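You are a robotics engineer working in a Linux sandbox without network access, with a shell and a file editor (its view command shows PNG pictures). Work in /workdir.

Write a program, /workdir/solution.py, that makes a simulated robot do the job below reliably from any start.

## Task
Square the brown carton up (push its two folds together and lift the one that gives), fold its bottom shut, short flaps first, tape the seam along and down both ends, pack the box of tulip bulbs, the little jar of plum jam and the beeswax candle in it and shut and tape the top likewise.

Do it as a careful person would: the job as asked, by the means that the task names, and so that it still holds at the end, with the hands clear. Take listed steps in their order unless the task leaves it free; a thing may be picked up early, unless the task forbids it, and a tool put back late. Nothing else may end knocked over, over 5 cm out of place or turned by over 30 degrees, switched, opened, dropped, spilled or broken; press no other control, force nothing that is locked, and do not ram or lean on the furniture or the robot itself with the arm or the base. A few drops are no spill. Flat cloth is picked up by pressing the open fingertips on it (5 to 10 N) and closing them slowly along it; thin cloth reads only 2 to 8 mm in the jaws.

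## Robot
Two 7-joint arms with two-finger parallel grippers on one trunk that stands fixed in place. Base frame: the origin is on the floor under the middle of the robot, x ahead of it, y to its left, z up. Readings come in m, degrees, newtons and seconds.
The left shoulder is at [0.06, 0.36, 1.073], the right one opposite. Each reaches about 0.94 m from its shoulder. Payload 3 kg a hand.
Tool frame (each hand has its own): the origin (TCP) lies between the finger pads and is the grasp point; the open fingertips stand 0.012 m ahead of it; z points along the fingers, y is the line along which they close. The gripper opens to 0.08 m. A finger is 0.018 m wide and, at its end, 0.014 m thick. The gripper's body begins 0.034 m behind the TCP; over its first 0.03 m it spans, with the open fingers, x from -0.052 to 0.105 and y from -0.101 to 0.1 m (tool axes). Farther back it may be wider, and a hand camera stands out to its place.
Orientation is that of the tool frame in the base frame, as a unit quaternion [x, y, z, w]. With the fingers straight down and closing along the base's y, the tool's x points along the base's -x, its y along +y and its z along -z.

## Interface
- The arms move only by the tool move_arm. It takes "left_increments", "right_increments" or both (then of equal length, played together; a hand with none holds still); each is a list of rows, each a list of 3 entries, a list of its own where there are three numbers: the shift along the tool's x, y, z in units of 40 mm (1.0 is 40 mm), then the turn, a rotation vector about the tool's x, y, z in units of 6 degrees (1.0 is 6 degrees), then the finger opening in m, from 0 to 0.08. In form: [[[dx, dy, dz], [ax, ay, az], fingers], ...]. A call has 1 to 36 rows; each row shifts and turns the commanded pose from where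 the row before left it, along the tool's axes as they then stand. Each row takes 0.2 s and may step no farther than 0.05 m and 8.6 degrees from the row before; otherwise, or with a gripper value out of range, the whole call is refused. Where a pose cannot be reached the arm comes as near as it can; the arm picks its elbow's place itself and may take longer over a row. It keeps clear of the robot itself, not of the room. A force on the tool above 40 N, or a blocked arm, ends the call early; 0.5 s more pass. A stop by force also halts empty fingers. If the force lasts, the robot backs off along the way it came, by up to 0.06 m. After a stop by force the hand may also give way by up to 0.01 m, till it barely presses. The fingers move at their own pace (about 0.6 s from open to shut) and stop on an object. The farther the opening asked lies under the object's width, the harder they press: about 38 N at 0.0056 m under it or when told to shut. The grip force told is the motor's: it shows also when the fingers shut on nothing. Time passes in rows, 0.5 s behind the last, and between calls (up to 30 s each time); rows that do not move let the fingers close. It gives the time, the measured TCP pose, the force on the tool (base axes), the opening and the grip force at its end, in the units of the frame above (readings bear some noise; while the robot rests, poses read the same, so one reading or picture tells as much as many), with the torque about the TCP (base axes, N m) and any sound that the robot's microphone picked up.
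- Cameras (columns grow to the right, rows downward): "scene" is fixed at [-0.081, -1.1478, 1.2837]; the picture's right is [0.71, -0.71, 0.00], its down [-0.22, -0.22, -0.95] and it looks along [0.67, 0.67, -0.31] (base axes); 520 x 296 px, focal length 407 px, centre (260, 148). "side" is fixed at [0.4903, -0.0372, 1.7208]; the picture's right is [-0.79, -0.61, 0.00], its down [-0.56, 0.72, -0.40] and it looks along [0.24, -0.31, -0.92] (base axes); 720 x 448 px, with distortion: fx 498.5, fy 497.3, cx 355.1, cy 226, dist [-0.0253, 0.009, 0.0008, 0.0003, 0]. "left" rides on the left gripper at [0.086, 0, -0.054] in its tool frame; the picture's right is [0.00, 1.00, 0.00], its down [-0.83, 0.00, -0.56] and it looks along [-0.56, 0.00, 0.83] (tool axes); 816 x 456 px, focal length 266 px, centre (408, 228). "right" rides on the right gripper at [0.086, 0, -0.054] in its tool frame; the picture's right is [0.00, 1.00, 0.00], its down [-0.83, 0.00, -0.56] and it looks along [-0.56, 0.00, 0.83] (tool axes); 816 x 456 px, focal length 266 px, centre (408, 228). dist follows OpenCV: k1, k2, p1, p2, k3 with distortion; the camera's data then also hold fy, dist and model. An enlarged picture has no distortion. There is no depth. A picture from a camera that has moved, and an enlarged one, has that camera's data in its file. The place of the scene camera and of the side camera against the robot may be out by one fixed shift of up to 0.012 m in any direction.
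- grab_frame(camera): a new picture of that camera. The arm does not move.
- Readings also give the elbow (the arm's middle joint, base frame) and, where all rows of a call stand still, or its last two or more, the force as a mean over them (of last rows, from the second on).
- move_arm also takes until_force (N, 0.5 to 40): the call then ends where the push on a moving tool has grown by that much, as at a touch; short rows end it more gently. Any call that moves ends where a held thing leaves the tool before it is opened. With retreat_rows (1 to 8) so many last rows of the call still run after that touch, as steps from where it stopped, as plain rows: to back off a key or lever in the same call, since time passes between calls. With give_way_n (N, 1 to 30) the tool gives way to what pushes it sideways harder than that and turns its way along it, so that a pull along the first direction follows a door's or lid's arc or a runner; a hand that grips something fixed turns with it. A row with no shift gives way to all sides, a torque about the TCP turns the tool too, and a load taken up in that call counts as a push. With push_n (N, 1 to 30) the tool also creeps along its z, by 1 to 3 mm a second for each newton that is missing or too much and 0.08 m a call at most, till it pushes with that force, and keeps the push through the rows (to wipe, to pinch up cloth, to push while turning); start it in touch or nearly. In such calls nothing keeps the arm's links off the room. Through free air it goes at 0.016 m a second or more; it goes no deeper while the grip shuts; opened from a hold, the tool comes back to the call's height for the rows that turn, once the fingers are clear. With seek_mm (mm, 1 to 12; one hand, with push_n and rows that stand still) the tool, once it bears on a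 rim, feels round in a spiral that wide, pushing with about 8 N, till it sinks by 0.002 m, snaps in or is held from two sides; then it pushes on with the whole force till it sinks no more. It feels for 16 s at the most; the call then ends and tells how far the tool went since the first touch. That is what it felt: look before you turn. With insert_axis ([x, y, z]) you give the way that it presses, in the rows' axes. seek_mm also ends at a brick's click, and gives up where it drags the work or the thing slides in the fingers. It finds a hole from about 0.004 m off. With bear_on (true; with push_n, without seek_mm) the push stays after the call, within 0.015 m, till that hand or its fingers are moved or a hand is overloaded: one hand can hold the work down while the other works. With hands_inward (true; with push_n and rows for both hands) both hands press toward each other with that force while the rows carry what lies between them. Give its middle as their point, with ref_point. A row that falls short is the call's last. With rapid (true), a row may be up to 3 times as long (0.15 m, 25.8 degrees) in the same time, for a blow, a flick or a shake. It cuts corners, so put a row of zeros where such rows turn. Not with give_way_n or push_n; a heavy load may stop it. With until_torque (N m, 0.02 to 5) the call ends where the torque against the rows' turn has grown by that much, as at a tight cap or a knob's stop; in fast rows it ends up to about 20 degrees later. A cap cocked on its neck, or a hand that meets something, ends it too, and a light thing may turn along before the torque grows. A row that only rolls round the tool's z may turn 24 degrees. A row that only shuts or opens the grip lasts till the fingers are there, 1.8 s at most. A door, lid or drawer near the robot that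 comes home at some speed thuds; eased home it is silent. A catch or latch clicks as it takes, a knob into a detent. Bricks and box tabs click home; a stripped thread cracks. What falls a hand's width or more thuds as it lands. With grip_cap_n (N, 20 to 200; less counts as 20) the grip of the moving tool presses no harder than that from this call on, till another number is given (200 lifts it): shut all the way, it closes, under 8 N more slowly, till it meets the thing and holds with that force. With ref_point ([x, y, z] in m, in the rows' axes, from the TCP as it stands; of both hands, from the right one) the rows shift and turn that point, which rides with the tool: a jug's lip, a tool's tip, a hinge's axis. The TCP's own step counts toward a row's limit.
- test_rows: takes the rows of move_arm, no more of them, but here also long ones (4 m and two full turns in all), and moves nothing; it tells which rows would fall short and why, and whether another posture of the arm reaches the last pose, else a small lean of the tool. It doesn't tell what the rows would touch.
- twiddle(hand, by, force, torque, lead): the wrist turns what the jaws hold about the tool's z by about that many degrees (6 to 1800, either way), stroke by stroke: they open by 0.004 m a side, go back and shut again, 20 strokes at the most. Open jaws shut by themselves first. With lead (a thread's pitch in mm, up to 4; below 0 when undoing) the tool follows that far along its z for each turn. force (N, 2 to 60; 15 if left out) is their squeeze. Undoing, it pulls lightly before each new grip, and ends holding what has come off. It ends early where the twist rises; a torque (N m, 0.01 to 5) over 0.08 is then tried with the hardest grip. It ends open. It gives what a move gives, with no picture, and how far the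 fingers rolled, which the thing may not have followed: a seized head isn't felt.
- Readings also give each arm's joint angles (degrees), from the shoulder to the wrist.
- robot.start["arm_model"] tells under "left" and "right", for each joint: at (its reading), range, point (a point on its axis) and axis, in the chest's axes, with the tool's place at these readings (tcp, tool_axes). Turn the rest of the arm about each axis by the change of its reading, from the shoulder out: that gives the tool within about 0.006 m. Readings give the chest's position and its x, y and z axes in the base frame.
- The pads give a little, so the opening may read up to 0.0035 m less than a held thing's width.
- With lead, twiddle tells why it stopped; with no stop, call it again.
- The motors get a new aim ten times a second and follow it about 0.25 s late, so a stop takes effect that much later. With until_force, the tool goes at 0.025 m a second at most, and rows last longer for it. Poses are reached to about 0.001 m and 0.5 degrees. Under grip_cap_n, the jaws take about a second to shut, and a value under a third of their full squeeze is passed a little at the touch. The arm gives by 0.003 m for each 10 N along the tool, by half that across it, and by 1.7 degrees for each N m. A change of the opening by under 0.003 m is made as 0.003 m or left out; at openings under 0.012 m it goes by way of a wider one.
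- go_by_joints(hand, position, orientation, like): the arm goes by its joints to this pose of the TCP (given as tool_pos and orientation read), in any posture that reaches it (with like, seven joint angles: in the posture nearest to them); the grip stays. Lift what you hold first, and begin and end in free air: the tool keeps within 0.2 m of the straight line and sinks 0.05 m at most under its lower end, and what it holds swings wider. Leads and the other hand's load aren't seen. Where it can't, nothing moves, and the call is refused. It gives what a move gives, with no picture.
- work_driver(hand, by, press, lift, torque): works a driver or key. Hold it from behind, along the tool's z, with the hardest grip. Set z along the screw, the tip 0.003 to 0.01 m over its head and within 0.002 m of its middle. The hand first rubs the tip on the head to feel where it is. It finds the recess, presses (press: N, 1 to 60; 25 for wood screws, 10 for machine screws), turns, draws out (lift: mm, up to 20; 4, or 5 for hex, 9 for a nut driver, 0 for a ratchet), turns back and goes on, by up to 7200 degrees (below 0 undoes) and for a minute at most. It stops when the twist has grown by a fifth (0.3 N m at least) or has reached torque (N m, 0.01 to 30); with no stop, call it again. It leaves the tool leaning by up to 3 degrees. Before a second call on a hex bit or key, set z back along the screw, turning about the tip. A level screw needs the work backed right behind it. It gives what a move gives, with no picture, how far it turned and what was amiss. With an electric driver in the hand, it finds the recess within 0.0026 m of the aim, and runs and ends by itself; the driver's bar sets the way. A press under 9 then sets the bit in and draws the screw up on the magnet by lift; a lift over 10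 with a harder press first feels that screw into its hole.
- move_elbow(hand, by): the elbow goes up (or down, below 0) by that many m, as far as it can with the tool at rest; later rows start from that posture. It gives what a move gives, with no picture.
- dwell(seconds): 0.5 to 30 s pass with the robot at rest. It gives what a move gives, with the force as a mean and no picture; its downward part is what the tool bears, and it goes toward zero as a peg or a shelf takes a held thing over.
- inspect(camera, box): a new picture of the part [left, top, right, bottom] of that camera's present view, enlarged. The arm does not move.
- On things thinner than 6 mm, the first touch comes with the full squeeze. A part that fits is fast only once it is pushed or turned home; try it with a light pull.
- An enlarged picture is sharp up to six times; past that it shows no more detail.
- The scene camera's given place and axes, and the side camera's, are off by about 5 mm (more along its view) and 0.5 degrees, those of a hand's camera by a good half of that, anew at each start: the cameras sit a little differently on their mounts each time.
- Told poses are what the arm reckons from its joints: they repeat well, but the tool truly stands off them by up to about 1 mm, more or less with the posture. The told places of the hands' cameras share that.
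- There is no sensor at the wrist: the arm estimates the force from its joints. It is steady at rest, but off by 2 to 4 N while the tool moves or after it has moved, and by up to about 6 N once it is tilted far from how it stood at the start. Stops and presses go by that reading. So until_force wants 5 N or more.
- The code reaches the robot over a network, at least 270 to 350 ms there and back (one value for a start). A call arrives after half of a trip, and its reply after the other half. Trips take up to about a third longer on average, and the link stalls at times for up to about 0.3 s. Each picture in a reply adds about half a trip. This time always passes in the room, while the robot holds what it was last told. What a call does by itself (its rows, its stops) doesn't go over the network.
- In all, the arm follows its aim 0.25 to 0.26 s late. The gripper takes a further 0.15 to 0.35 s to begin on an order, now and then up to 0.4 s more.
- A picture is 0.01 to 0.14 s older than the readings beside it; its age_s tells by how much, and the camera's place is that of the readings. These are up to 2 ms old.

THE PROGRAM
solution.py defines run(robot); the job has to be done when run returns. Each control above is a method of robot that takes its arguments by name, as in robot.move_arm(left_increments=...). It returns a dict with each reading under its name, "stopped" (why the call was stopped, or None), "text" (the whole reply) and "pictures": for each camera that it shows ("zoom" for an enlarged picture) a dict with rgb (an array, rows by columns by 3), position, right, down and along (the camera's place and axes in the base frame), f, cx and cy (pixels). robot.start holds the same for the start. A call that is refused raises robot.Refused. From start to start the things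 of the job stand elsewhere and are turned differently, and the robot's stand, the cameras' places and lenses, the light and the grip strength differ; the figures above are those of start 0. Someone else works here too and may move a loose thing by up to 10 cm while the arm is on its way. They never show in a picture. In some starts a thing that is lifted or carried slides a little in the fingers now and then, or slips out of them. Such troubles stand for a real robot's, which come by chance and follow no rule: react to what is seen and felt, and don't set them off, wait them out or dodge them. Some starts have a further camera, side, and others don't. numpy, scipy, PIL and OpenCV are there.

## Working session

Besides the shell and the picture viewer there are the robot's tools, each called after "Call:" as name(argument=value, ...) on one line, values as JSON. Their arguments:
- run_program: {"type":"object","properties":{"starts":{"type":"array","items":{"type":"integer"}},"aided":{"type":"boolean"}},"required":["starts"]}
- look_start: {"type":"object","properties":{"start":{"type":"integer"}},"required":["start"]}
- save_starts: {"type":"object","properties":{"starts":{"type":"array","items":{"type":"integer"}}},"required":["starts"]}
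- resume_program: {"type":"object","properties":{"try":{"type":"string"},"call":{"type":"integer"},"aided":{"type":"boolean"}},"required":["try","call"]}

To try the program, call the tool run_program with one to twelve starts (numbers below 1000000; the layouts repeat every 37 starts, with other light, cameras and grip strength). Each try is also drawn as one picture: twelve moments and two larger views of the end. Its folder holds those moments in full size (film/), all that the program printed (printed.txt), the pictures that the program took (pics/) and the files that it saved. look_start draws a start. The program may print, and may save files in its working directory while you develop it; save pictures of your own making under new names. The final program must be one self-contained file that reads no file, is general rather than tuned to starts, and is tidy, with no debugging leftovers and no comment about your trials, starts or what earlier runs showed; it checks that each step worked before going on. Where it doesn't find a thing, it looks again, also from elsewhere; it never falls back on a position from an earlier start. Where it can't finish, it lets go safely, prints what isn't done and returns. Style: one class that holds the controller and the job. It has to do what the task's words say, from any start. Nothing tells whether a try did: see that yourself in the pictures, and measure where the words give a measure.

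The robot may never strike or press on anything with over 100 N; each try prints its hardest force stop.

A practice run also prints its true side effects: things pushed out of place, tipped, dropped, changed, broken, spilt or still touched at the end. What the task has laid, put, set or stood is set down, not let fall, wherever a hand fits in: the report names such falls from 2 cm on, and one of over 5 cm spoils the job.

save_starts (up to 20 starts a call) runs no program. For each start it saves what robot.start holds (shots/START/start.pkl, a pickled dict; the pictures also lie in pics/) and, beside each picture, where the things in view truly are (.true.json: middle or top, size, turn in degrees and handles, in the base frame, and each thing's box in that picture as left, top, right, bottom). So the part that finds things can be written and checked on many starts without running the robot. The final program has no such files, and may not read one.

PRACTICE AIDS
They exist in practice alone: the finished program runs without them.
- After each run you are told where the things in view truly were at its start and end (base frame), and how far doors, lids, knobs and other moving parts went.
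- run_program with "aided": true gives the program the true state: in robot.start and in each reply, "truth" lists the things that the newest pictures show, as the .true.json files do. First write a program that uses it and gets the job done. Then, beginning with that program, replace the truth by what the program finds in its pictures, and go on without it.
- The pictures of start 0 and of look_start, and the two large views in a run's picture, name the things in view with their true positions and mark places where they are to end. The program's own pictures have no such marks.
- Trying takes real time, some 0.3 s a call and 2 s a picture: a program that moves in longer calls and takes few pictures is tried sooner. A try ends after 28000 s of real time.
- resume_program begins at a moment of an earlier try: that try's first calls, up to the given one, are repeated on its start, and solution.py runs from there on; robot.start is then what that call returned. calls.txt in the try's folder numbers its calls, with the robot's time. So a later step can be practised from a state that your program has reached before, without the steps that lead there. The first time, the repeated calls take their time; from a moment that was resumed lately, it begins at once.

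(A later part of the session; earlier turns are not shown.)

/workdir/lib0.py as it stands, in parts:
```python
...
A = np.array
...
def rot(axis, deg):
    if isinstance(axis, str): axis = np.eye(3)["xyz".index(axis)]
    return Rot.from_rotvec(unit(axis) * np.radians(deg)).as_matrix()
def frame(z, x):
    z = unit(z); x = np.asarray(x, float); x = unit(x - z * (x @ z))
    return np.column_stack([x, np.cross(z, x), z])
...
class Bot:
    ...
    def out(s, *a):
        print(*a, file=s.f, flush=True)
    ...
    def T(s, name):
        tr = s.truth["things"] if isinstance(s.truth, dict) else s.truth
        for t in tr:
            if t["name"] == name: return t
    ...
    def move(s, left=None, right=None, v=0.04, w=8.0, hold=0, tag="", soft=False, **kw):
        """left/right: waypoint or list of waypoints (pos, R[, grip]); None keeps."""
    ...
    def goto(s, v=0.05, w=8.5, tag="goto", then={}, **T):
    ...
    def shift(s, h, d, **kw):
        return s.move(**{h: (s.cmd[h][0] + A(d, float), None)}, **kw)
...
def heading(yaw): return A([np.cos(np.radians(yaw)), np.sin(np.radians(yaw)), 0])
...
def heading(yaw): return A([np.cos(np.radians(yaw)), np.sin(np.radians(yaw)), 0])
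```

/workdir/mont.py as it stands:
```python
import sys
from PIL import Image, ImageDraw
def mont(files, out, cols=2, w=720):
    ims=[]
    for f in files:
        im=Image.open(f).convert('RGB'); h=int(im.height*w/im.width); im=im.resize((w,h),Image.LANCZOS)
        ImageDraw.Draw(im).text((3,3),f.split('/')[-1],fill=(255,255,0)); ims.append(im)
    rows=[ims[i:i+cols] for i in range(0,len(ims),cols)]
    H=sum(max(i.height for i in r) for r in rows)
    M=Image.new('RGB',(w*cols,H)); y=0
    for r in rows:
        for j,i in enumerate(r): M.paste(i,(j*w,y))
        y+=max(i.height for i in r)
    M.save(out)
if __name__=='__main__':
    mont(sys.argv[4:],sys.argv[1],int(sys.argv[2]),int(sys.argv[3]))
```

View /workdir/start0/pics/000_side.png

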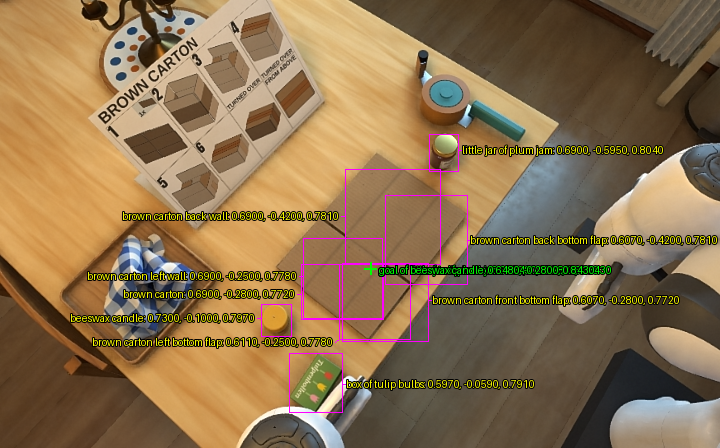

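```bash
cd /workdir; ls runs/040_start0/pics runs/038_start0/pics; cat runs/038_start0/pics/*left.json | head -c 900; echo; tail -5 runs/040_start0/calls.txt | cut -c1-200; sed -e 's/ TXT stops so far[^>]*//' -e 's/|L p[^|]*|/|/' -e 's/ wall.* b\[/ b[/' -e 's/ t\[.*//' runs/040_start0/log.txt | cut -c1-200; cat runs/046_start0/printed.txt | head; sed -n '/^def run/,$p' runs/007_start0/solution.py | head -40
```

```text
runs/038_start0/pics:
148_zoom.json
148_zoom.png
158_scene.json
158_scene.png
159_side.json
159_side.png
160_left.json
160_left.png

runs/040_start0/pics:
177_side.json
177_side.png
178_zoom.json
178_zoom.png
179_left.json
179_left.png
183_scene.json
183_scene.png
184_zoom.json
184_zoom.png
190_zoom.json
190_zoom.png
194_zoom.json
194_zoom.png
195_zoom.json
195_zoom.png
{"position": [0.4919, -0.0657, 0.9898], "right": [0.3394, 0.9406, -0.0029], "down": [0.6722, -0.2404, 0.7004], "along": [0.658, -0.2397, -0.7138], "f": 266.0, "cx": 408.0, "cy": 228.0, "age_s": 0.042}
141 331.2 s inspect
142 334.6 s move_arm
143 338.1 s move_arm
144 338.4 s inspect
145 338.9 s inspect
#1 t270 in |R p(848 -196 1030) e(0 -1 0) F(4.2 -1.4 -5.5) T(0.0 0.4 0.7) g22.1 >> ton(613 -186 889) y-20.0 t90 b[LRFB 90 90 90 90]
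#2 t272 in |R p(842 -194 1030) e(3 -2 1)/1.5 F(8.9 -2.5 -5.1) T(-0.4 -0.3 0.3) g22.1 >> ton(613 -186 889) y-20.0 t90 b[LRFB 90 90 90 90]
#3 t276 up |R p(841 -195 1084) e(1 -2 -1)/1.3 F(8.2 -2.7 -6.6) T(-0.1 -0.2 0.5) g22.2 TXT heard: rip, rip >> ton(613 -186 889) y-20.0 t90 b[LRFB 90 90 90 90]
#4 t279 corner |R p(817 -184 1102) e(0 -0 -0) F(4.1 -2.1 -6.8) T(0.1 0.5 0.7) g22.1 TXT heard: rip >> ton(613 -186 889) y-20.0 t90 b[LRFB 90 90 90 90]
#5 t282 top |R p(785 -173 1110) e(-0 -0 2)/0.9 F(4.3 -0.2 0.8) T(0.2 0.7 0.5) g22.1 TXT heard: rip >> ton(613 -186 889) y-20.0 t90 b[LRFB 90 90 90 90]
#6 t285 top |R p(744 -158 1116) e(1 -0 2)/1.0 F(5.6 -0.9 4.2) T(0.1 1.0 0.8) g22.1 TXT heard: rip, rip >> ton(613 -186 889) y-20.0 t90 b[LRFB 90 90 90 90]
#7 t288 lift |L p(560 -90 1015) e(-0 1 -7) F(-1.2 -1.6 -0.1) T(0.2 -0.1 -0.1) g45.3 >> ton(613 -186 889) y-20.0 t90 b[LRFB 90 90 90 90]
#8 t289  |L p(612 50 1015) e(-0 1 -6) F(-1.1 -0.4 -0.1) T(0.1 -0.0 -0.1) g45.3 >> ton(613 -186 889) y-20.0 t90 b[LRFB 90 90 90 90]
#9 t293 goto |L p(683 8 1008) e(-1 0 -7) F(-1.9 -1.2 1.0) T(0.2 -0.1 0.0) g80.0 >> ton(613 -186 889) y-20.0 t90 b[LRFB 90 90 90 90]
#10 t295  |L p(659 -58 958) e(-1 0 -7) F(-0.7 0.3 2.4) T(0.1 -0.1 -0.1) g80.0 >> ton(613 -186 889) y-20.0 t90 b[LRFB 90 90 90 90]
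#11 t297 side |L p(659 -57 953) e(-1 1 5) F(-5.7 1.9 24.1) T(0.3 0.2 -0.1) g80.0 >> ton(613 -186 889) y-20.0 t90 b[LRFB 90 90 90 90]
#12 t301 top |R p(640 -120 1129) e(0 -0 3) F(5.7 -1.2 4.8) T(-0.0 0.5 0.6) g22.1 TXT heard: rip, rip >> ton(613 -186 889) y-20.0 t90 b[LRFB 90 90 90 90]
#13 t304 top |R p(550 -87 1123) e(0 -1 2)/0.7 F(5.7 0.6 2.6) T(-0.1 0.2 0.7) g22.1 TXT heard: rip, rip >> ton(613 -186 889) y-20.0 t90 b[LRFB 90 90 90 90]
#14 t308 top |R p(466 -56 1105) e(0 0 2) F(5.6 -1.4 1.8) T(-0.3 0.3 0.8) g21.9 TXT heard: rip, rip >> ton(613 -186 889) y-20.0 t90 b[LRFB 90 90 90 90]
#18 t317 corner |R p(405 -34 1046) e(-0 0 0) F(2.1 0.8 -4.2) T(0.0 0.9 0.6) g22.1 TXT heard: rip >> ton(613 -186 889) y-20.0 t90 b[LRFB 90 90 90 90]
#19 t320 down |R p(406 -34 1002) e(-0 1 1)/0.7 F(0.2 0.4 -3.4) T(-0.0 1.1 0.5) g22.1 TXT heard: rip >> ton(613 -186 889) y-20.0 t90 b[LRFB 90 90 90 90]
#22 t323 cut50 |R p(427 -41 1024) e(-0 1 1)/0.7 F(-0.4 0.1 -6.0) T(0.2 0.9 0.4) g22.1 >> ton(613 -186 889) y-20.0 t90 b[LRFB 90 90 90 90]
#23 t326 cut40 |R p(451 -50 1041) e(-0 1 1)/0.8 F(-1.3 0.3 -4.4) T(0.1 1.0 0.3) g22.1 TXT heard: snap >> ton(613 -186 889) y-20.0 t90 b[LRFB 90 90 90 90]
#24 t327 cut35 |R p(464 -54 1049) e(-1 1 1)/1.3 F(-4.0 2.9 -4.0) T(0.1 1.3 0.2) g21.9 >> ton(614 -186 889) y-20.0 t90 b[LRFB 90 90 90 90]
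#25 t329 cut30 |R p(476 -59 1056) e(-2 2 3)/1.3 F(-5.9 3.8 0.0) T(0.2 1.4 0.3) g22.1 >> ton(615 -186 889) y-19.0 t90 b[LRFB 90 90 90 90]
#26 t331 cut25 |R p(489 -62 1063) e(-3 4 5)/1.5 F(-10.3 4.0 7.9) T(0.2 1.5 0.4) g22.2 >> ton(615 -186 889) y-19.0 t90 b[LRFB 90 90 90 90]
#28 t335 off |R p(447 -49 1059) e(1 -0 2) F(3.8 -0.2 -5.7) T(0.1 0.7 0.6) g22.1 >> ton(615 -186 889) y-19.0 t90 b[LRFB 90 90 90 90]
#29 t338 off |R p(427 -41 1174) e(0 1 2) F(2.5 -0.9 -6.4) T(0.0 0.6 0.4) g22.1 >> ton(615 -186 889) y-19.0 t90 b[LRFB 90 90 90 90]
[{'name': 'teal tape gun', 'centre': [0.457, -0.048, 1.151], 'size': [0.307, 0.125, 0.058], 'yaw': -22.0, 'tilt': 90, 'foot_top_z': [0.985, 1.317], 'handles': [[0.406, -0.028, 1.229]]}]
def run(robot):
    b = Bot(robot)
    b.carry("left",[0.597,-0.059],96,[0.58,0.09],96,0.797)
    b.carry("left",[0.73,-0.1],-30,[0.76,0.09],-20,0.805,15)
    b.carry("right",[0.69,-0.595],0,[0.57,-0.62],0,0.815)
    b.show=True
    # drag the flat carton
    b.move(right=[(A([0.6,-0.5,0.95]),DOWN),(A([0.69,-0.35,0.85]),DOWN),(A([0.69,-0.35,0.80]),DOWN)])
    b.shift("right",[0,0,-0.02],until_force=8,v=0.004,tag="touch")
    b.shift("right",[0,0,-0.002],tag="press",hold=2)
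    b.shift("right",[-0.03,0.12,0],v=0.015,tag="drag")
    b.shift("right",[0,0,0.1],tag="up")
    b.out(b.truth)
```

```bash
cd /workdir; cut -c1-250 runs/007_start0/log.txt | tail -8 | cut -c1-220; python3 mont.py tmp/m.png 2 700 runs/038_start0/pics/160_left.png runs/040_start0/pics/179_left.png runs/041_start0/pics/*left.png runs/041_start0/pics/*right.png; ls runs/041_start0/pics
```

```text
      brown carton [0.691, -0.28, 0.772] yaw -90.0 tilt 0; back_wall=178 right_wall=2 left_wall=2 back_bottom=0 back_top=0 front_bottom=0 front_top=0 right_bottom=-0 left_bottom=0 left_top=0
#18 t45 press |R p[0.69, -0.35, 0.794] e[0.2, 0.0, 1.9]/0.2 F[-1.3, -0.7, 4.5] T[-0.17, 0.17, 0.14] g0.0797
      brown carton [0.691, -0.28, 0.772] yaw -90.0 tilt 0; back_wall=178 right_wall=2 left_wall=2 back_bottom=0 back_top=0 front_bottom=0 front_top=0 right_bottom=-0 left_bottom=0 left_top=0
#19 t47 drag |R p[0.66, -0.23, 0.794] e[0.5, 0.3, 1.9]/0.3 F[0.2, -4.0, 4.5] T[0.01, 0.0, 0.22] g0.0798
      brown carton [0.683, -0.197, 0.772] yaw -99.0 tilt 0; left_wall=2 front_bottom=0 left_bottom=0 back_wall=178 front_top=0 left_top=0 back_bottom=0 right_wall=2 back_top=0 right_bottom=-0
#20 t49 up |R p[0.66, -0.231, 0.892] e[-0.1, -0.8, -0.3]/0.2 F[0.5, 0.3, -1.1] T[-0.04, 0.1, 0.13] g0.0797
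      brown carton [0.683, -0.197, 0.772] yaw -99.0 tilt 0; left_wall=2 front_bottom=0 left_bottom=0 back_wall=178 front_top=0 left_top=0 back_bottom=0 right_wall=2 back_top=0 right_bottom=-0
[{'name': 'brown carton', 'centre': [0.683, -0.197, 0.772], 'size': [0.2, 0.096, 0.004], 'yaw': -99.0, 'tilt': 0, 'foot_top_z': [0.77, 0.773]}, {'name': 'box of tulip bulbs', 'centre': [0.58, 0.09, 0.791], 'size': [0.09,
204_left.json
204_left.png
205_right.json
205_right.png
```

View /workdir/tmp/m.png

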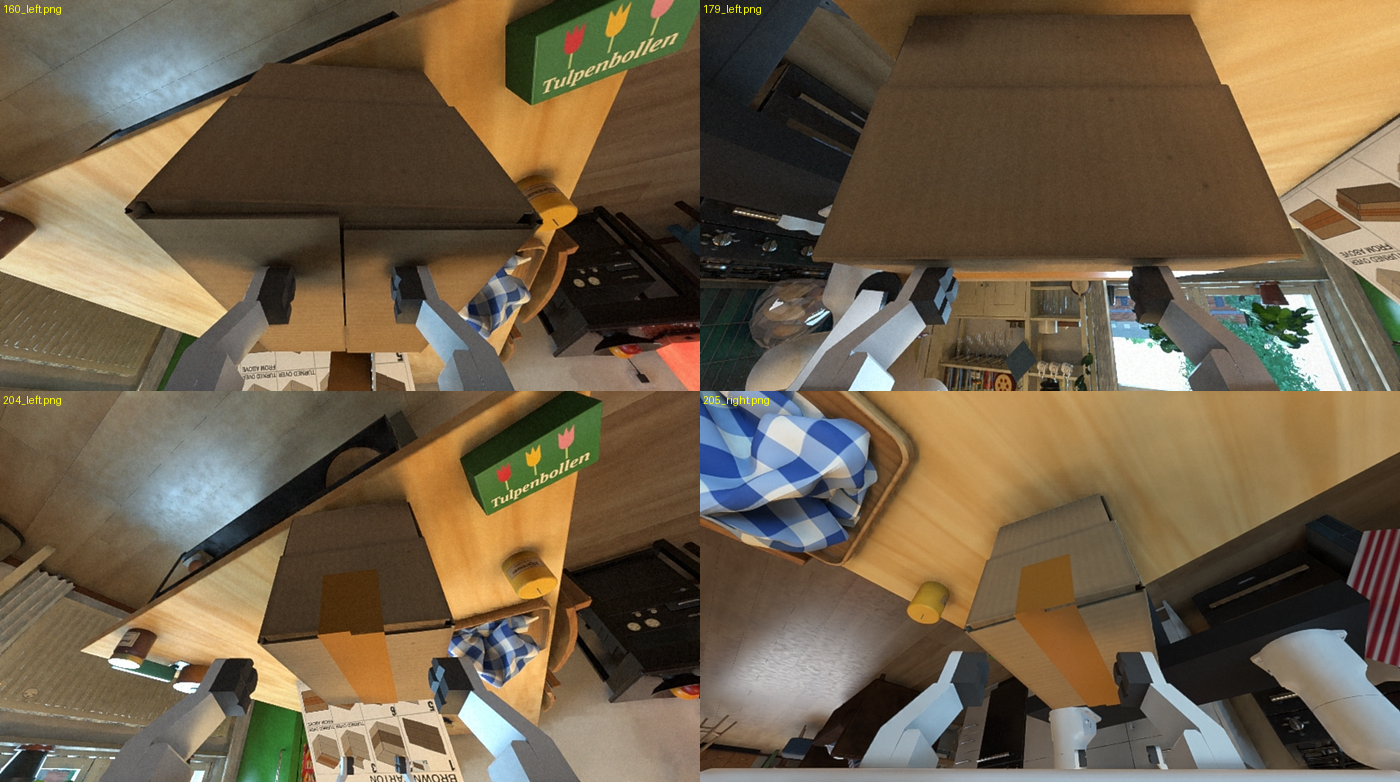

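```bash
cd /workdir; cat > e1.py <<'EOF'
def go(b):
    robot=b.robot; b.show=True
    def geo():
        c=b.T("brown carton"); a=heading(c["yaw"]); return A([*c["centre"][:2],0.77])+0.07*a,c["yaw"],a
    def P(m,yaw,h,g=0.08): return m+Z*(0.012+0.0105+h),frame(-Z,-np.cross(Z,heading(yaw))),g
    for d,mv,dy in ((-0.004,[0,0.06,0],0),(-0.008,[0,-0.06,0],0),(-0.005,[0,0,0],20)):
        m,yaw,a=geo(); b.out("== ",d,mv,dy,m,yaw)
        b.move(right=[P(m,yaw,0.04),P(m,yaw,0.008)],tag="at",hold=1); b.move(right=P(m,yaw,d),v=0.004,tag="press",hold=2)
        b.move(right=P(m+A(mv),yaw+dy,d),v=0.008,w=3,tag="drag"); b.shift("right",Z*0.04); b.out(geo())
    m,yaw,a=geo()
    def Q(s,m,yaw,h): a=heading(yaw); return m+s*a*0.12+Z*(0.012+0.009+h),frame(-Z,s*a),0.03
    S={"left":-1,"right":1}
    def both(L,**kw): return b.move(**{h:[Q(s,*x) for x in L] for h,s in S.items()},**kw)
    b.shift("right",Z*0.1)
    b.goto(**{h:Q(s,m,yaw,0.1) for h,s in S.items()}); both([(m,yaw,0.008)],tag="at",hold=1); both([(m,yaw,-0.005)],v=0.004,tag="press",hold=2)
    both([(m+A([0,0.05,0])*t,yaw+20*t,-0.005) for t in (0.25,0.5,0.75,1)],v=0.008,w=3,tag="turn"); b.out(m+A([0,0.05,0]),yaw+20,geo())
EOF
cat lib0.py e1.py > solution.py
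```

```text
(no output)
```

Call:
resume_program(try="007_start0", call=20, aided=true)

```text
start 0: the program ran to its end; ended at 81 s after 17 calls; force stops 0; side effects: pc carton back is still touched; pc carton left is still touched; picture: runs/047_start0/film.png
truly, at the start (base frame, m): brown carton middle [0.69, -0.28, 0.772], turned -90.0 degrees; box of tulip bulbs middle [0.597, -0.059, 0.791], turned 96.0 degrees; brown carton inside top [0.648, -0.28, 0.843], turned -90.0 degrees; little jar of plum jam middle [0.69, -0.595, 0.804], turned -90.0 degrees; beeswax candle middle [0.73, -0.1, 0.797], turned -90.0 degrees; brown carton back bottom flap middle [0.607, -0.42, 0.781], turned to 0.0 degrees (shut 90.0, open 0.0); brown carton right bottom flap middle [0.611, -0.45, 0.774], turned to -0.0 degrees (shut 90.0, open 0.0); brown carton left bottom flap middle [0.611, -0.25, 0.778], turned to 0.0 degrees (shut 90.0, open 0.0); brown carton front bottom flap middle [0.607, -0.28, 0.772], turned to 0.0 degrees (shut 90.0, open 0.0); brown carton left wall middle [0.69, -0.25, 0.778], turned to 2.0 degrees (shut 90.0, open 0.0); brown carton back wall middle [0.69, -0.42, 0.781], turned to 178.0 degrees (shut 90.0, open 0.0); brown carton right wall middle [0.69, -0.45, 0.774], turned to 2.0 degrees (shut 90.0, open 0.0)
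truly, at the end (base frame, m): brown carton middle [0.656, -0.157, 0.772], turned -73.0 degrees; box of tulip bulbs middle [0.58, 0.09, 0.791], turned 96.0 degrees; brown carton inside top [0.615, -0.17, 0.844], turned -73.0 degrees; little jar of plum jam middle [0.569, -0.621, 0.804], turned -90.0 degrees; beeswax candle middle [0.76, 0.09, 0.797], turned -80.0 degrees; brown carton left wall middle [0.647, -0.129, 0.778], turned to 2.0 degrees (shut 90.0, open 0.0); brown carton right wall middle [0.706, -0.32, 0.774], turned to 2.0 degrees (shut 90.0, open 0.0); brown carton back wall middle [0.697, -0.291, 0.781], turned to 178.0 degrees (shut 90.0, open 0.0); brown carton left top flap middle [0.723, -0.105, 0.778], turned to 0.0 degrees (shut 90.0, open 0.0); brown carton right top flap middle [0.783, -0.296, 0.774], turned to -0.0 degrees (shut 90.0, open 0.0); brown carton left bottom flap middle [0.57, -0.153, 0.778], turned to 0.0 degrees (shut 90.0, open 0.0); brown carton right bottom flap middle [0.63, -0.344, 0.774], turned to -0.0 degrees (shut 90.0, open 0.0); brown carton back top flap middle [0.777, -0.266, 0.781], turned to 0.0 degrees (shut 90.0, open 0.0); brown carton back bottom flap middle [0.617, -0.316, 0.781], turned to 0.0 degrees (shut 90.0, open 0.0); brown carton front top flap middle [0.736, -0.132, 0.772], turned to 0.0 degrees (shut 90.0, open 0.0); brown carton front bottom flap middle [0.576, -0.183, 0.772], turned to 0.0 degrees (shut 90.0, open 0.0)
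truly, parts that move: brown carton back bottom flap turns from 90 (shut) to 0 (open) degrees: 0 at the start, 0 to 0 on the way, 0 at the end; brown carton right bottom flap turns from 90 (shut) to 0 (open) degrees: -0 at the start, -0 to -0 on the way, -0 at the end; brown carton left bottom flap turns from 90 (shut) to 0 (open) degrees: 0 at the start, 0 to 0 on the way, 0 at the end; brown carton front bottom flap turns from 90 (shut) to 0 (open) degrees: 0 at the start, 0 to 0 on the way, 0 at the end; brown carton left wall turns from 90 (shut) to 0 (open) degrees: 2 at the start, 2 to 2 on the way, 2 at the end; brown carton back wall turns from 90 (shut) to 0 (open) degrees: 178 at the start, 178 to 178 on the way, 178 at the end; brown carton right wall turns from 90 (shut) to 0 (open) degrees: 2 at the start, 2 to 2 on the way, 2 at the end; brown carton left top flap turns from 90 (shut) to 0 (open) degrees: 0 at the start, 0 to 0 on the way, 0 at the end
```

```bash
cd /workdir; ./lg 's/ b\[.*//' 220
```

```text
04:16
runs/047_start0
==  -0.004 [0, 0.06, 0] 0 [ 0.672  -0.2661  0.77  ] -99.0
#1 t50 at |R p(672 -266 801) e(0 0 0) F(-0.5 -1.7 0.0) T(0.1 -0.0 0.1) g79.7 >> ton(683 -197 772) y-99.0 t0 wall 2
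#2 t52 press |R p(673 -265 794) e(1 1 5) F(-3.8 -0.2 10.6) T(-0.1 0.2 0.1) g79.8 >> ton(683 -197 772) y-99.0 t0 wall 2
#3 t54 drag |R p(674 -208 794) e(2 -1 6) F(0.8 -5.8 7.7) T(-0.1 0.2 0.3) g80.0 >> ton(685 -145 772) y-99.0 t0 wall 2
#4 t55  |R p(672 -206 828) e(-0 0 0) F(-0.2 -0.8 -1.0) T(0.0 0.0 0.1) g79.7 >> ton(685 -144 772) y-99.0 t0 wall 2
(array([ 0.674 , -0.2131,  0.77  ]), -99.0, array([-0.1564, -0.9877,  0.    ]))
==  -0.008 [0, -0.06, 0] 0 [ 0.674  -0.2131  0.77  ] -99.0
#5 t57 at |R p(674 -213 801) e(0 0 1) F(0.3 -0.1 0.2) T(-0.1 0.1 0.1) g79.7 >> ton(685 -144 772) y-99.0 t0 wall 2
#6 t59 press |R p(675 -212 794) e(1 1 9) F(-6.3 -2.5 19.5) T(-0.2 0.3 0.1) g79.8 >> ton(685 -144 772) y-99.0 t0 wall 2
#7 t61 drag |R p(677 -269 794) e(3 5 10) F(-0.3 7.3 14.6) T(-0.5 0.3 0.0) g79.5 >> ton(687 -199 772) y-99.0 t0 wall 2
#8 t62  |R p(674 -273 824) e(-0 -0 -1) F(1.1 -0.1 -3.2) T(-0.1 0.2 0.1) g79.7 >> ton(686 -201 772) y-99.0 t0 wall 2
(array([ 0.675 , -0.2701,  0.77  ]), -99.0, array([-0.1564, -0.9877,  0.    ]))
==  -0.005 [0, 0, 0] 20 [ 0.675  -0.2701  0.77  ] -99.0
#9 t64 at |R p(676 -270 800) e(0 1 -0) F(0.9 -0.2 0.9) T(-0.1 0.0 0.2) g79.7 >> ton(686 -201 772) y-99.0 t0 wall 2
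#10 t66 press |R p(676 -270 794) e(1 0 6) F(-4.5 -1.0 13.3) T(-0.1 0.2 0.2) g79.8 >> ton(686 -201 772) y-99.0 t0 wall 2
#11 t68 drag |R p(677 -269 794) e(2 1 6) F(-1.0 -0.1 10.4) T(-0.1 0.1 -0.0) g79.7 >> ton(679 -201 772) y-93.0 t0 wall 2
#12 t69  |R p(675 -270 828) e(-0 0 0) F(0.8 0.6 -0.5) T(-0.1 0.1 0.1) g79.7 >> ton(679 -201 772) y-93.0 t0 wall 2
(array([ 0.6753, -0.2709,  0.77  ]), -93.0, array([-0.0523, -0.9986,  0.    ]))
#13 t70  |R p(675 -270 928) e(0 0 0) F(0.1 -0.5 -1.7) T(0.0 0.1 0.2) g79.7 >> ton(679 -201 772) y-93.0 t0 wall 2
#14 t73 goto |L p(681 -151 891) e(-1 0 -0) F(-0.3 -0.1 0.0) T(0.0 0.0 -0.1) g30.1 |R p(670 -391 892) e(1 0 1) F(0.7 -0.2 1.1) T(0.0 0.2 0.2) g29.8 >> ton(679 -201 772) y-93.0 t0 wall 2
#15 t75 at |L p(681 -151 799) e(-1 0 0) F(0.0 -1.4 0.6) T(0.2 0.1 -0.2) g30.1 |R p(669 -390 799) e(0 0 0) F(0.6 -0.3 -0.2) T(-0.0 0.1 0.1) g29.8 >> ton(679 -201 772) y-93.0 t0 wall 2
#16 t77 press |L p(681 -150 792) e(-1 1 6) F(-1.7 0.3 8.7) T(0.2 0.2 -0.1) g30.2 |R p(670 -391 794) e(1 0 8) F(-4.7 1.0 15.0) T(-0.1 0.2 0.2) g29.6 >> ton(679 -201 772) y-93.0 t0 wall 2
#17 t80 turn |L p(640 -108 791) e(0 -2 5)/0.7 F(-0.4 -4.0 6.5) T(0.2 0.0 -0.1) g30.1 |R p(713 -338 794) e(2 -2 8) F(-3.0 -7.5 11.8) T(0.2 0.0 0.2) g29.9 >> ton(656 -157 772) y-73.0 t0 wall 2
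[ 0.6753 -0.2209  0.77  ] -73.0 (array([ 0.6765, -0.2239,  0.77  ]), -73.0, array([ 0.2924, -0.9563,  0.    ]))
```

```bash
cd /workdir; cat > packopt.py <<'EOF'
import numpy as np, itertools, sys
from lib0 import rot, frame, A, Z, unit
from scipy.optimize import minimize
def boxpts(x,y,z,n=(3,9,4)):
    return A(list(itertools.product(np.linspace(*x,n[0]),np.linspace(*y,n[1]),np.linspace(*z,n[2]))))
def hand(gap):
    P=[boxpts((-.02,.02),(-.102,.102),(-.034,-.10),(2,21,8)),boxpts((-.052,0),(-.018,.018),(-.043,-.08),(4,3,5))]
    for s in (1,-1):
        for z,t in ((.012,.014),(0,.014),(-.01,.02),(-.021,.0245),(-.034,.028)):
            P.append(A([[x,s*(gap/2+u),z] for x in (-.009,.009) for u in (0,t)]))
    c=A([.086,0,-.054]); dn=A([-.83,0,-.56]); al=A([-.56,0,.83])
    P.append(A([c+dn*u+A([0,v,0])-al*w for u in np.linspace(-.02,.02,5) for v in (-.021,.021) for w in (0,.012,.025)]))
    P.append(A([[.046*np.cos(t),.046*np.sin(t),z] for t in np.linspace(0,6.28,12) for z in (-.1,-.13,-.16)]))
    return np.vstack(P)
def seg(P,p,q):
    d=q-p; t=np.clip((P-p)@d/(d@d),0,1); return np.linalg.norm(P-p-t[:,None]*d,axis=1)
def carton(P,sl,ss):
    D=np.full(len(P),1.0)
    for ax,half,h,sp,lim in ((0,.1018,.094,ss,.0717),(1,.0717,.098,sl,.1018)):
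        Q=np.c_[np.abs(P[:,ax]),P[:,2]]; H=A([half,h]); u=A([np.sin(np.radians(sp)),np.cos(np.radians(sp))])
        d=np.minimum(seg(Q,A([half,0]),H),seg(Q,H,H+.071*u))
        under=(Q[:,0]>half)&((Q-H)@A([u[1],-u[0]])>0)&(Q[:,0]<half+.071*u[0])
        e=np.maximum(np.abs(P[:,1-ax])-lim,0)
        d=np.where(under&(e==0),-d,np.hypot(d,e))-.0015; D=np.minimum(D,d)
    return D
G={"tulip":(.026,.042,.045),"jar":(.027,.068,None),"candle":(.024,.054,None)}
def other(P,name,c):
    r,h,L=G[name]
    d=np.linalg.norm(P[:,:2]-c,axis=1)-r if L is None else np.max(np.abs(P[:,:2]-c)-[r,L],axis=1)
    return np.maximum(d,P[:,2]-h-.0075)
def pose(name,a0,n0,gam,dl,cam,depth,off=0):
    r,h,L=G[name]; x=A([0,cam,0.]); t=np.radians(dl); R=frame(x*np.sin(t)-Z*np.cos(t),x)
    tip=Z*(h-depth)+x*off; T=rot([0,1,0],-gam*np.sign(a0))
    return A([a0,n0,.0075+r*np.sin(np.radians(gam))])+T@(tip-R[:,2]*.012),T@R
def clear(name,a0,n0,gam,dl,cam,depth,off,placed,sl=50,ss=50,verbose=False):
    p,R=pose(name,a0,n0,gam,dl,cam,depth,off); H=hand(2*G[name][0]+.012); P=H@R.T+p
    PP=np.vstack([P+Z*u for u in (0,.015,.03,.05)]); D=carton(PP,sl,ss)
    for nm,c in placed: D=np.minimum(D,other(PP,nm,A(c)))
    if verbose: i=D.argmin(); print("  worst",H[i%len(H)].round(3),PP[i].round(3))
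    return D.min()
if __name__=="__main__":
  for name,n0,cam,placed,depth in (("tulip",0,-1,[],.018),("jar",.033,1,[("tulip",(.05,0))],.022),("candle",-.035,-1,[("tulip",(.05,0)),("jar",(-.045,.033))],.018),("candle",-.035,-1,[("tulip",(.05,0))],.018)):
    res=[]
    for a0 in np.arange(.035,.062,.005)*(1 if name=="tulip" else -1):
      for gam in (5,10,15,20,25):
        for dl in (10,15,20,25):
          for off in ((0,.01,.018) if name=="tulip" else (0,)):
            res.append((clear(name,a0,n0,gam,dl,cam,depth,off,placed),a0,gam,dl,off))
    res.sort(reverse=True); print(name,placed)
    for r in res[:5]: print(np.round(r,4))
    for g in (5,10,15,20): print(" gam",g,np.round(max(r for r in res if r[2]==g),4))
    r=res[0]; clear(name,r[1],n0,r[2],r[3],cam,depth,r[4],placed,verbose=True)
EOF
python3 packopt.py
```

```text
tulip []
[ 0.0017  0.05   25.     25.      0.018 ]
[-0.0002  0.04   20.     20.      0.01  ]
[-0.0004  0.055  25.     25.      0.018 ]
[-0.0006  0.035  20.     25.      0.018 ]
[-0.0008  0.045  25.     25.      0.018 ]
 gam 5 [-0.0277  0.035   5.     10.      0.018 ]
 gam 10 [-0.0154  0.035  10.     10.      0.    ]
 gam 15 [-0.0054  0.035  15.     15.      0.    ]
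 gam 20 [-0.0002  0.04   20.     20.      0.01  ]
  worst [ 0.103  0.021 -0.043] [-0.018 -0.088  0.116]
jar [('tulip', (0.05, 0))]
[ 0.0068 -0.05   20.     25.      0.    ]
[ 0.0068 -0.055  20.     25.      0.    ]
[ 0.0067 -0.045  20.     25.      0.    ]
[ 0.0058 -0.06   20.     25.      0.    ]
[ 0.0049 -0.04   15.     25.      0.    ]
 gam 5 [-0.0117 -0.035   5.     15.      0.    ]
 gam 10 [-0.0009 -0.035  10.     20.      0.    ]
 gam 15 [ 0.0049 -0.04   15.     25.      0.    ]
 gam 20 [ 0.0068 -0.05   20.     25.      0.    ]
  worst [-0.02   0.102 -0.034] [ 0.073 -0.005  0.056]
candle [('tulip', (0.05, 0)), ('jar', (-0.045, 0.033))]
[-0.0004 -0.035  15.     25.      0.    ]
[-0.0008 -0.04   20.     25.      0.    ]
[-0.0015 -0.045  20.     25.      0.    ]
[-0.0019 -0.035  20.     25.      0.    ]
[-0.0036 -0.05   20.     25.      0.    ]
 gam 5 [-0.018 -0.035  5.    10.     0.   ]
 gam 10 [-0.0099 -0.035  10.     20.      0.    ]
 gam 15 [-0.0004 -0.035  15.     25.      0.    ]
 gam 20 [-0.0008 -0.04   20.     25.      0.    ]
  worst [-0.02   0.102 -0.034] [-0.116  0.003  0.107]
candle [('tulip', (0.05, 0))]
[-0.0004 -0.035  15.     25.      0.    ]
[-0.0008 -0.04   20.     25.      0.    ]
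[-0.0015 -0.045  20.     25.      0.    ]
[-0.0019 -0.035  20.     25.      0.    ]
[-0.0036 -0.05   20.     25.      0.    ]
 gam 5 [-0.018 -0.035  5.    10.     0.   ]
 gam 10 [-0.0099 -0.035  10.     20.      0.    ]
 gam 15 [-0.0004 -0.035  15.     25.      0.    ]
 gam 20 [-0.0008 -0.04   20.     25.      0.    ]
  worst [-0.02   0.102 -0.034] [-0.116  0.003  0.107]
```

```bash
cd /workdir; cat > po2.py <<'EOF'
from packopt import *
for sl,ss in ((50,50),(57,57),(65,57),(65,65),(73,68)):
  print("== splay",sl,ss)
  for name,n0s,cam,placed,depth in (("tulip",(0,-.01),-1,[],.016),("jar",(.03,.035),1,[("tulip",(.05,0))],.02),("candle",(-.032,-.037),-1,[("tulip",(.05,0)),("jar",(-.045,.033))],.016)):
    res=[]
    for a0 in np.arange(.035,.056,.005)*(1 if name=="tulip" else -1):
     for n0 in n0s:
      for gam in (5,10,15,20,25):
        for dl in (10,15,20,25,30):
          for off in ((0,.012) if name=="tulip" else (0,)):
            res.append((clear(name,a0,n0,gam,dl,cam,depth,off,placed,sl,ss),a0,n0,gam,dl,off))
    print(name,np.round(max(res),4),np.round(max(r for r in res if r[3]<=15),4))
EOF
time python3 po2.py
```

```text
== splay 50 50
tulip [ 0.0012  0.05   -0.01   25.     30.      0.012 ] [-0.0036  0.035   0.     15.     15.      0.    ]
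jar [ 0.0087 -0.05    0.035  20.     25.      0.    ] [ 0.0068 -0.045   0.03   15.     20.      0.    ]
candle [ 0.0014 -0.035  -0.032  15.     25.      0.    ] [ 0.0014 -0.035  -0.032  15.     25.      0.    ]
== splay 57 57
tulip [ 0.0039  0.055  -0.01   25.     25.      0.012 ] [-0.0015  0.035   0.     15.     15.      0.    ]
jar [ 0.0107 -0.055   0.03   20.     20.      0.    ] [ 0.0091 -0.045   0.035  15.     20.      0.    ]
candle [ 0.0035 -0.04   -0.032  15.     20.      0.    ] [ 0.0035 -0.04   -0.032  15.     20.      0.    ]
== splay 65 57
tulip [ 0.0051  0.055  -0.01   25.     25.      0.012 ] [-0.0015  0.035   0.     15.     15.      0.012 ]
jar [ 0.0112 -0.05    0.03   15.     15.      0.    ] [ 0.0112 -0.05    0.03   15.     15.      0.    ]
candle [ 0.004 -0.04  -0.032 15.    20.     0.   ] [ 0.004 -0.04  -0.032 15.    20.     0.   ]
== splay 65 65
tulip [ 0.0062  0.055  -0.01   25.     25.      0.012 ] [ 0.0002  0.035  -0.01   15.     15.      0.    ]
jar [ 0.0131 -0.05    0.035  15.     20.      0.    ] [ 0.0131 -0.05    0.035  15.     20.      0.    ]
candle [ 0.0053 -0.045  -0.032  15.     20.      0.    ] [ 0.0053 -0.045  -0.032  15.     20.      0.    ]
== splay 73 68
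tulip [ 0.0066  0.045  -0.01   20.     20.      0.012 ] [ 0.0019  0.035   0.     15.     15.      0.012 ]
jar [ 0.0131 -0.05    0.035  15.     20.      0.    ] [ 0.0131 -0.05    0.035  15.     20.      0.    ]
candle [ 0.0077 -0.05   -0.032  15.     15.      0.    ] [ 0.0077 -0.05   -0.032  15.     15.      0.    ]
real	0m4.315s
user	0m4.475s
sys	0m0.040s
```

```bash
cd /workdir; cat > po3.py <<'EOF'
from packopt import *
from scipy.optimize import differential_evolution
from lib0 import heading
HANDS={k:hand(2*v[0]+.012) for k,v in G.items()}
def pose2(name,a0,n0,psi,gam,dl,off,depth):
    r,h,L=G[name]; x=heading(psi); t=np.radians(dl); R=frame(x*np.sin(t)-Z*np.cos(t),x)
    T=rot(x,gam); foot=A([a0,n0,.0075+r*abs(np.sin(np.radians(gam)))])
    y=np.cross(Z,x)
    if L is None: body=A([[r*np.cos(u),r*np.sin(u),z] for u in np.linspace(0,6.28,13) for z in (0,h)])
    else: body=A([x*L*i+y*r*j+Z*z for i in (-1,0,1) for j in (-1,1) for z in (0,h)])
    return foot+T@(Z*(h-depth)+x*off-R[:,2]*.012),T@R,np.vstack([body@T.T+foot,body+[a0,n0,.0075]])
def oth(P,name,c,psi):
    r,h,L=G[name]; Q=P[:,:2]-c
    if L is None: d=np.linalg.norm(Q,axis=1)-r
    else: x=heading(psi)[:2]; d=np.maximum(np.abs(Q@x)-L,np.abs(Q@[-x[1],x[0]])-r)
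    return np.maximum(d,P[:,2]-h-.0075)
DEPTH={"tulip":.016,"jar":.02,"candle":.016}
def each(v,order,sl,ss):
    placed=[]; out=[]
    for name,w in zip(order,v.reshape(-1,6)):
        a0,n0,psi,gam,dl,off=w; p,R,B=pose2(name,a0,n0,psi,gam,dl,off*(name=="tulip"),DEPTH[name]); P=HANDS[name]@R.T+p
        PP=np.vstack([P,P+Z*.025,P+Z*.05]); D=carton(PP,sl,ss).min()
        D=min(D,.1003-np.abs(B[:,0]).max(),.0702-np.abs(B[:,1]).max())
        for nm,c,ps in placed: D=min(D,oth(np.vstack([P,B]),nm,c,ps).min())
        placed.append((name,A([a0,n0]),psi)); out.append(D)
    return out
if __name__=="__main__":
  sl,ss=float(sys.argv[1]),float(sys.argv[2]); rs=np.random.RandomState(0)
  lo=A([-.07,-.045,-360,-20,-10,-.018]); hi=A([.07,.045,360,20,28,.018])
  for name in G:
    res=[]
    for k in range(14):
        v=rs.uniform(lo,hi); v[0]=abs(v[0]); f=each(v,[name],sl,ss)[0]
        for it in range(900):
            w=np.clip(v+rs.randn(6)*[.01,.01,15,5,5,.006]*rs.choice([2,1,.3,.1]),lo,hi); w[0]=max(w[0],.03); g=each(w,[name],sl,ss)[0]
            if g>f: v,f=w,g
        v[2]=(v[2]+180)%360-180; res.append((f,*v))
    print(name); print(np.round(sorted(res,reverse=True)[:7],4))
EOF
time python3 po3.py 52 52
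```

```text
tulip
[[   0.0037    0.0309    0.0104  109.4389  -17.8872   18.6242    0.0171]
 [   0.0034    0.0301   -0.0149 -107.2554   18.1817   17.9713    0.007 ]
 [   0.0034    0.0511   -0.0094  -61.5714   17.1108   21.596    -0.0126]
 [   0.0033    0.0334   -0.0057  -61.848    11.7355   25.6815    0.0084]
 [   0.0032    0.031     0.0153  112.0128  -17.6019   18.694     0.0176]
 [   0.0026    0.0336   -0.0118  -65.3529   10.3416   19.3705   -0.0112]
 [   0.0025    0.0514   -0.0022   56.8181  -19.864    20.5317   -0.0082]]
jar
[[   0.0158    0.0472   -0.0249 -104.3343   19.3236   17.3841    0.0084]
 [   0.0149    0.0514   -0.0075  -68.8685   14.9513   20.7497    0.0122]
 [   0.0147    0.0469   -0.0072  -68.9874   13.671    19.8815    0.0123]
 [   0.0147    0.035    -0.0276 -111.5296   15.4679   14.4808   -0.0131]
 [   0.0146    0.0469    0.0193   96.458   -18.3884   18.1386   -0.0167]
 [   0.0144    0.0448   -0.0066  -68.3812   12.9095   19.2958   -0.0167]
 [   0.0139    0.0403    0.0058   67.1752  -11.1897   18.1527    0.0136]]
candle
[[   0.0103    0.0376   -0.0358 -107.8553   19.9961   21.1378   -0.0154]
 [   0.0099    0.0532   -0.004   -63.0791   17.5619   23.3747    0.007 ]
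 [   0.0099    0.0385    0.0342  108.1274  -19.8684   19.9998    0.0021]
 [   0.0098    0.0424    0.0022   62.3874  -13.6268   20.2543    0.018 ]
 [   0.0098    0.0403   -0.0293 -105.6305   20.       19.581     0.0132]
 [   0.0096    0.0432   -0.005   -63.61     13.1348   21.1468   -0.0111]
 [   0.0096    0.0356   -0.0249 -107.6063   18.4908   17.0962    0.018 ]]
real	0m18.125s
user	0m18.297s
sys	0m0.028s
```

```bash
cd /workdir; cat > po4.py <<'EOF'
from po3 import *
sl=ss=58; rs=np.random.RandomState(int(sys.argv[1]))
lo=np.tile([-.07,-.045,-360,-18,-10,-.012],3); hi=np.tile([.07,.045,360,18,22,.012],3)
for order in (["tulip","jar","candle"],["tulip","candle","jar"])[int(sys.argv[1]):][:1]:
  for tp in (-65,-108):
   for s in (1,-1):
    v=A([.045,-.01,tp,17,20,0, -.045,.033*s,80*s,15*s,20,0, -.04,-.033*s,-80*s,-15*s,20,0.]); F=lambda v:(lambda e:-np.sum(np.exp(-A(e)/.002)))(each(v,order,sl,ss)); f=F(v)
    for it in range(2500):
        m=np.repeat(np.eye(3)[rs.randint(3)],6); w=np.clip(v+m*rs.randn(18)*np.tile([.01,.01,15,5,5,.006],3)*rs.choice([1,.3,.1]),lo,hi); g=F(w)
        if g>f: v,f=w,g
    print(order,np.round(each(v,order,sl,ss),4)); print(np.round(v.reshape(3,6),3))
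EOF
python3 po4.py 0 > tmp/a.txt & python3 po4.py 1 > tmp/b.txt; wait; cat tmp/a.txt tmp/b.txt
```

```text
['tulip', 'jar', 'candle'] [0.0053 0.0078 0.0056]
[[  0.048   0.    -62.193  16.771  21.992   0.002]
 [ -0.056   0.032 102.364  13.742  19.836   0.01 ]
 [ -0.037  -0.026 -88.186 -14.698  18.353   0.002]]
['tulip', 'jar', 'candle'] [0.0043 0.0144 0.005 ]
[[   0.049   -0.009  -60.878   15.459   21.83    -0.004]
 [  -0.052   -0.017 -105.859  -15.256   20.121    0.012]
 [  -0.049    0.041   69.135   18.      16.856   -0.002]]
['tulip', 'jar', 'candle'] [0.0054 0.0111 0.0079]
[[  0.049   0.009 -60.351  17.61   22.      0.011]
 [ -0.056   0.031  66.538  17.576  14.615   0.002]
 [ -0.044  -0.03  -67.393 -17.748  14.149  -0.004]]
['tulip', 'jar', 'candle'] [0.0032 0.0078 0.0067]
[[  0.034  -0.019 -95.372  18.     18.032  -0.007]
 [ -0.062  -0.022 -90.584 -18.     20.183   0.003]
 [ -0.05    0.038  62.237  18.     13.84   -0.004]]
['tulip', 'candle', 'jar'] [0.0052 0.0072 0.0107]
[[  0.05    0.001 -61.164  18.     22.      0.002]
 [ -0.049   0.029  66.061  18.     13.543   0.011]
 [ -0.047  -0.032 -75.51  -18.     16.721   0.001]]
['tulip', 'candle', 'jar'] [0.0049 0.008  0.0055]
[[  0.05    0.002 -61.893  18.     21.6     0.001]
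 [ -0.046  -0.03  -66.398 -17.816  14.171   0.   ]
 [ -0.022   0.035  55.282   7.745  17.206   0.002]]
['tulip', 'candle', 'jar'] [0.0045 0.0053 0.0084]
[[   0.032   -0.01  -106.041   18.      17.445    0.01 ]
 [  -0.045    0.026  108.079   13.779   21.945   -0.011]
 [  -0.06    -0.033  -59.603  -17.347    8.861   -0.001]]
['tulip', 'candle', 'jar'] [0.0022 0.0064 0.0124]
[[   0.039   -0.014 -111.892   18.      15.578    0.012]
 [  -0.048   -0.033  -62.102  -17.376   12.383    0.008]
 [  -0.053    0.031   63.436   16.152   10.878    0.002]]
```

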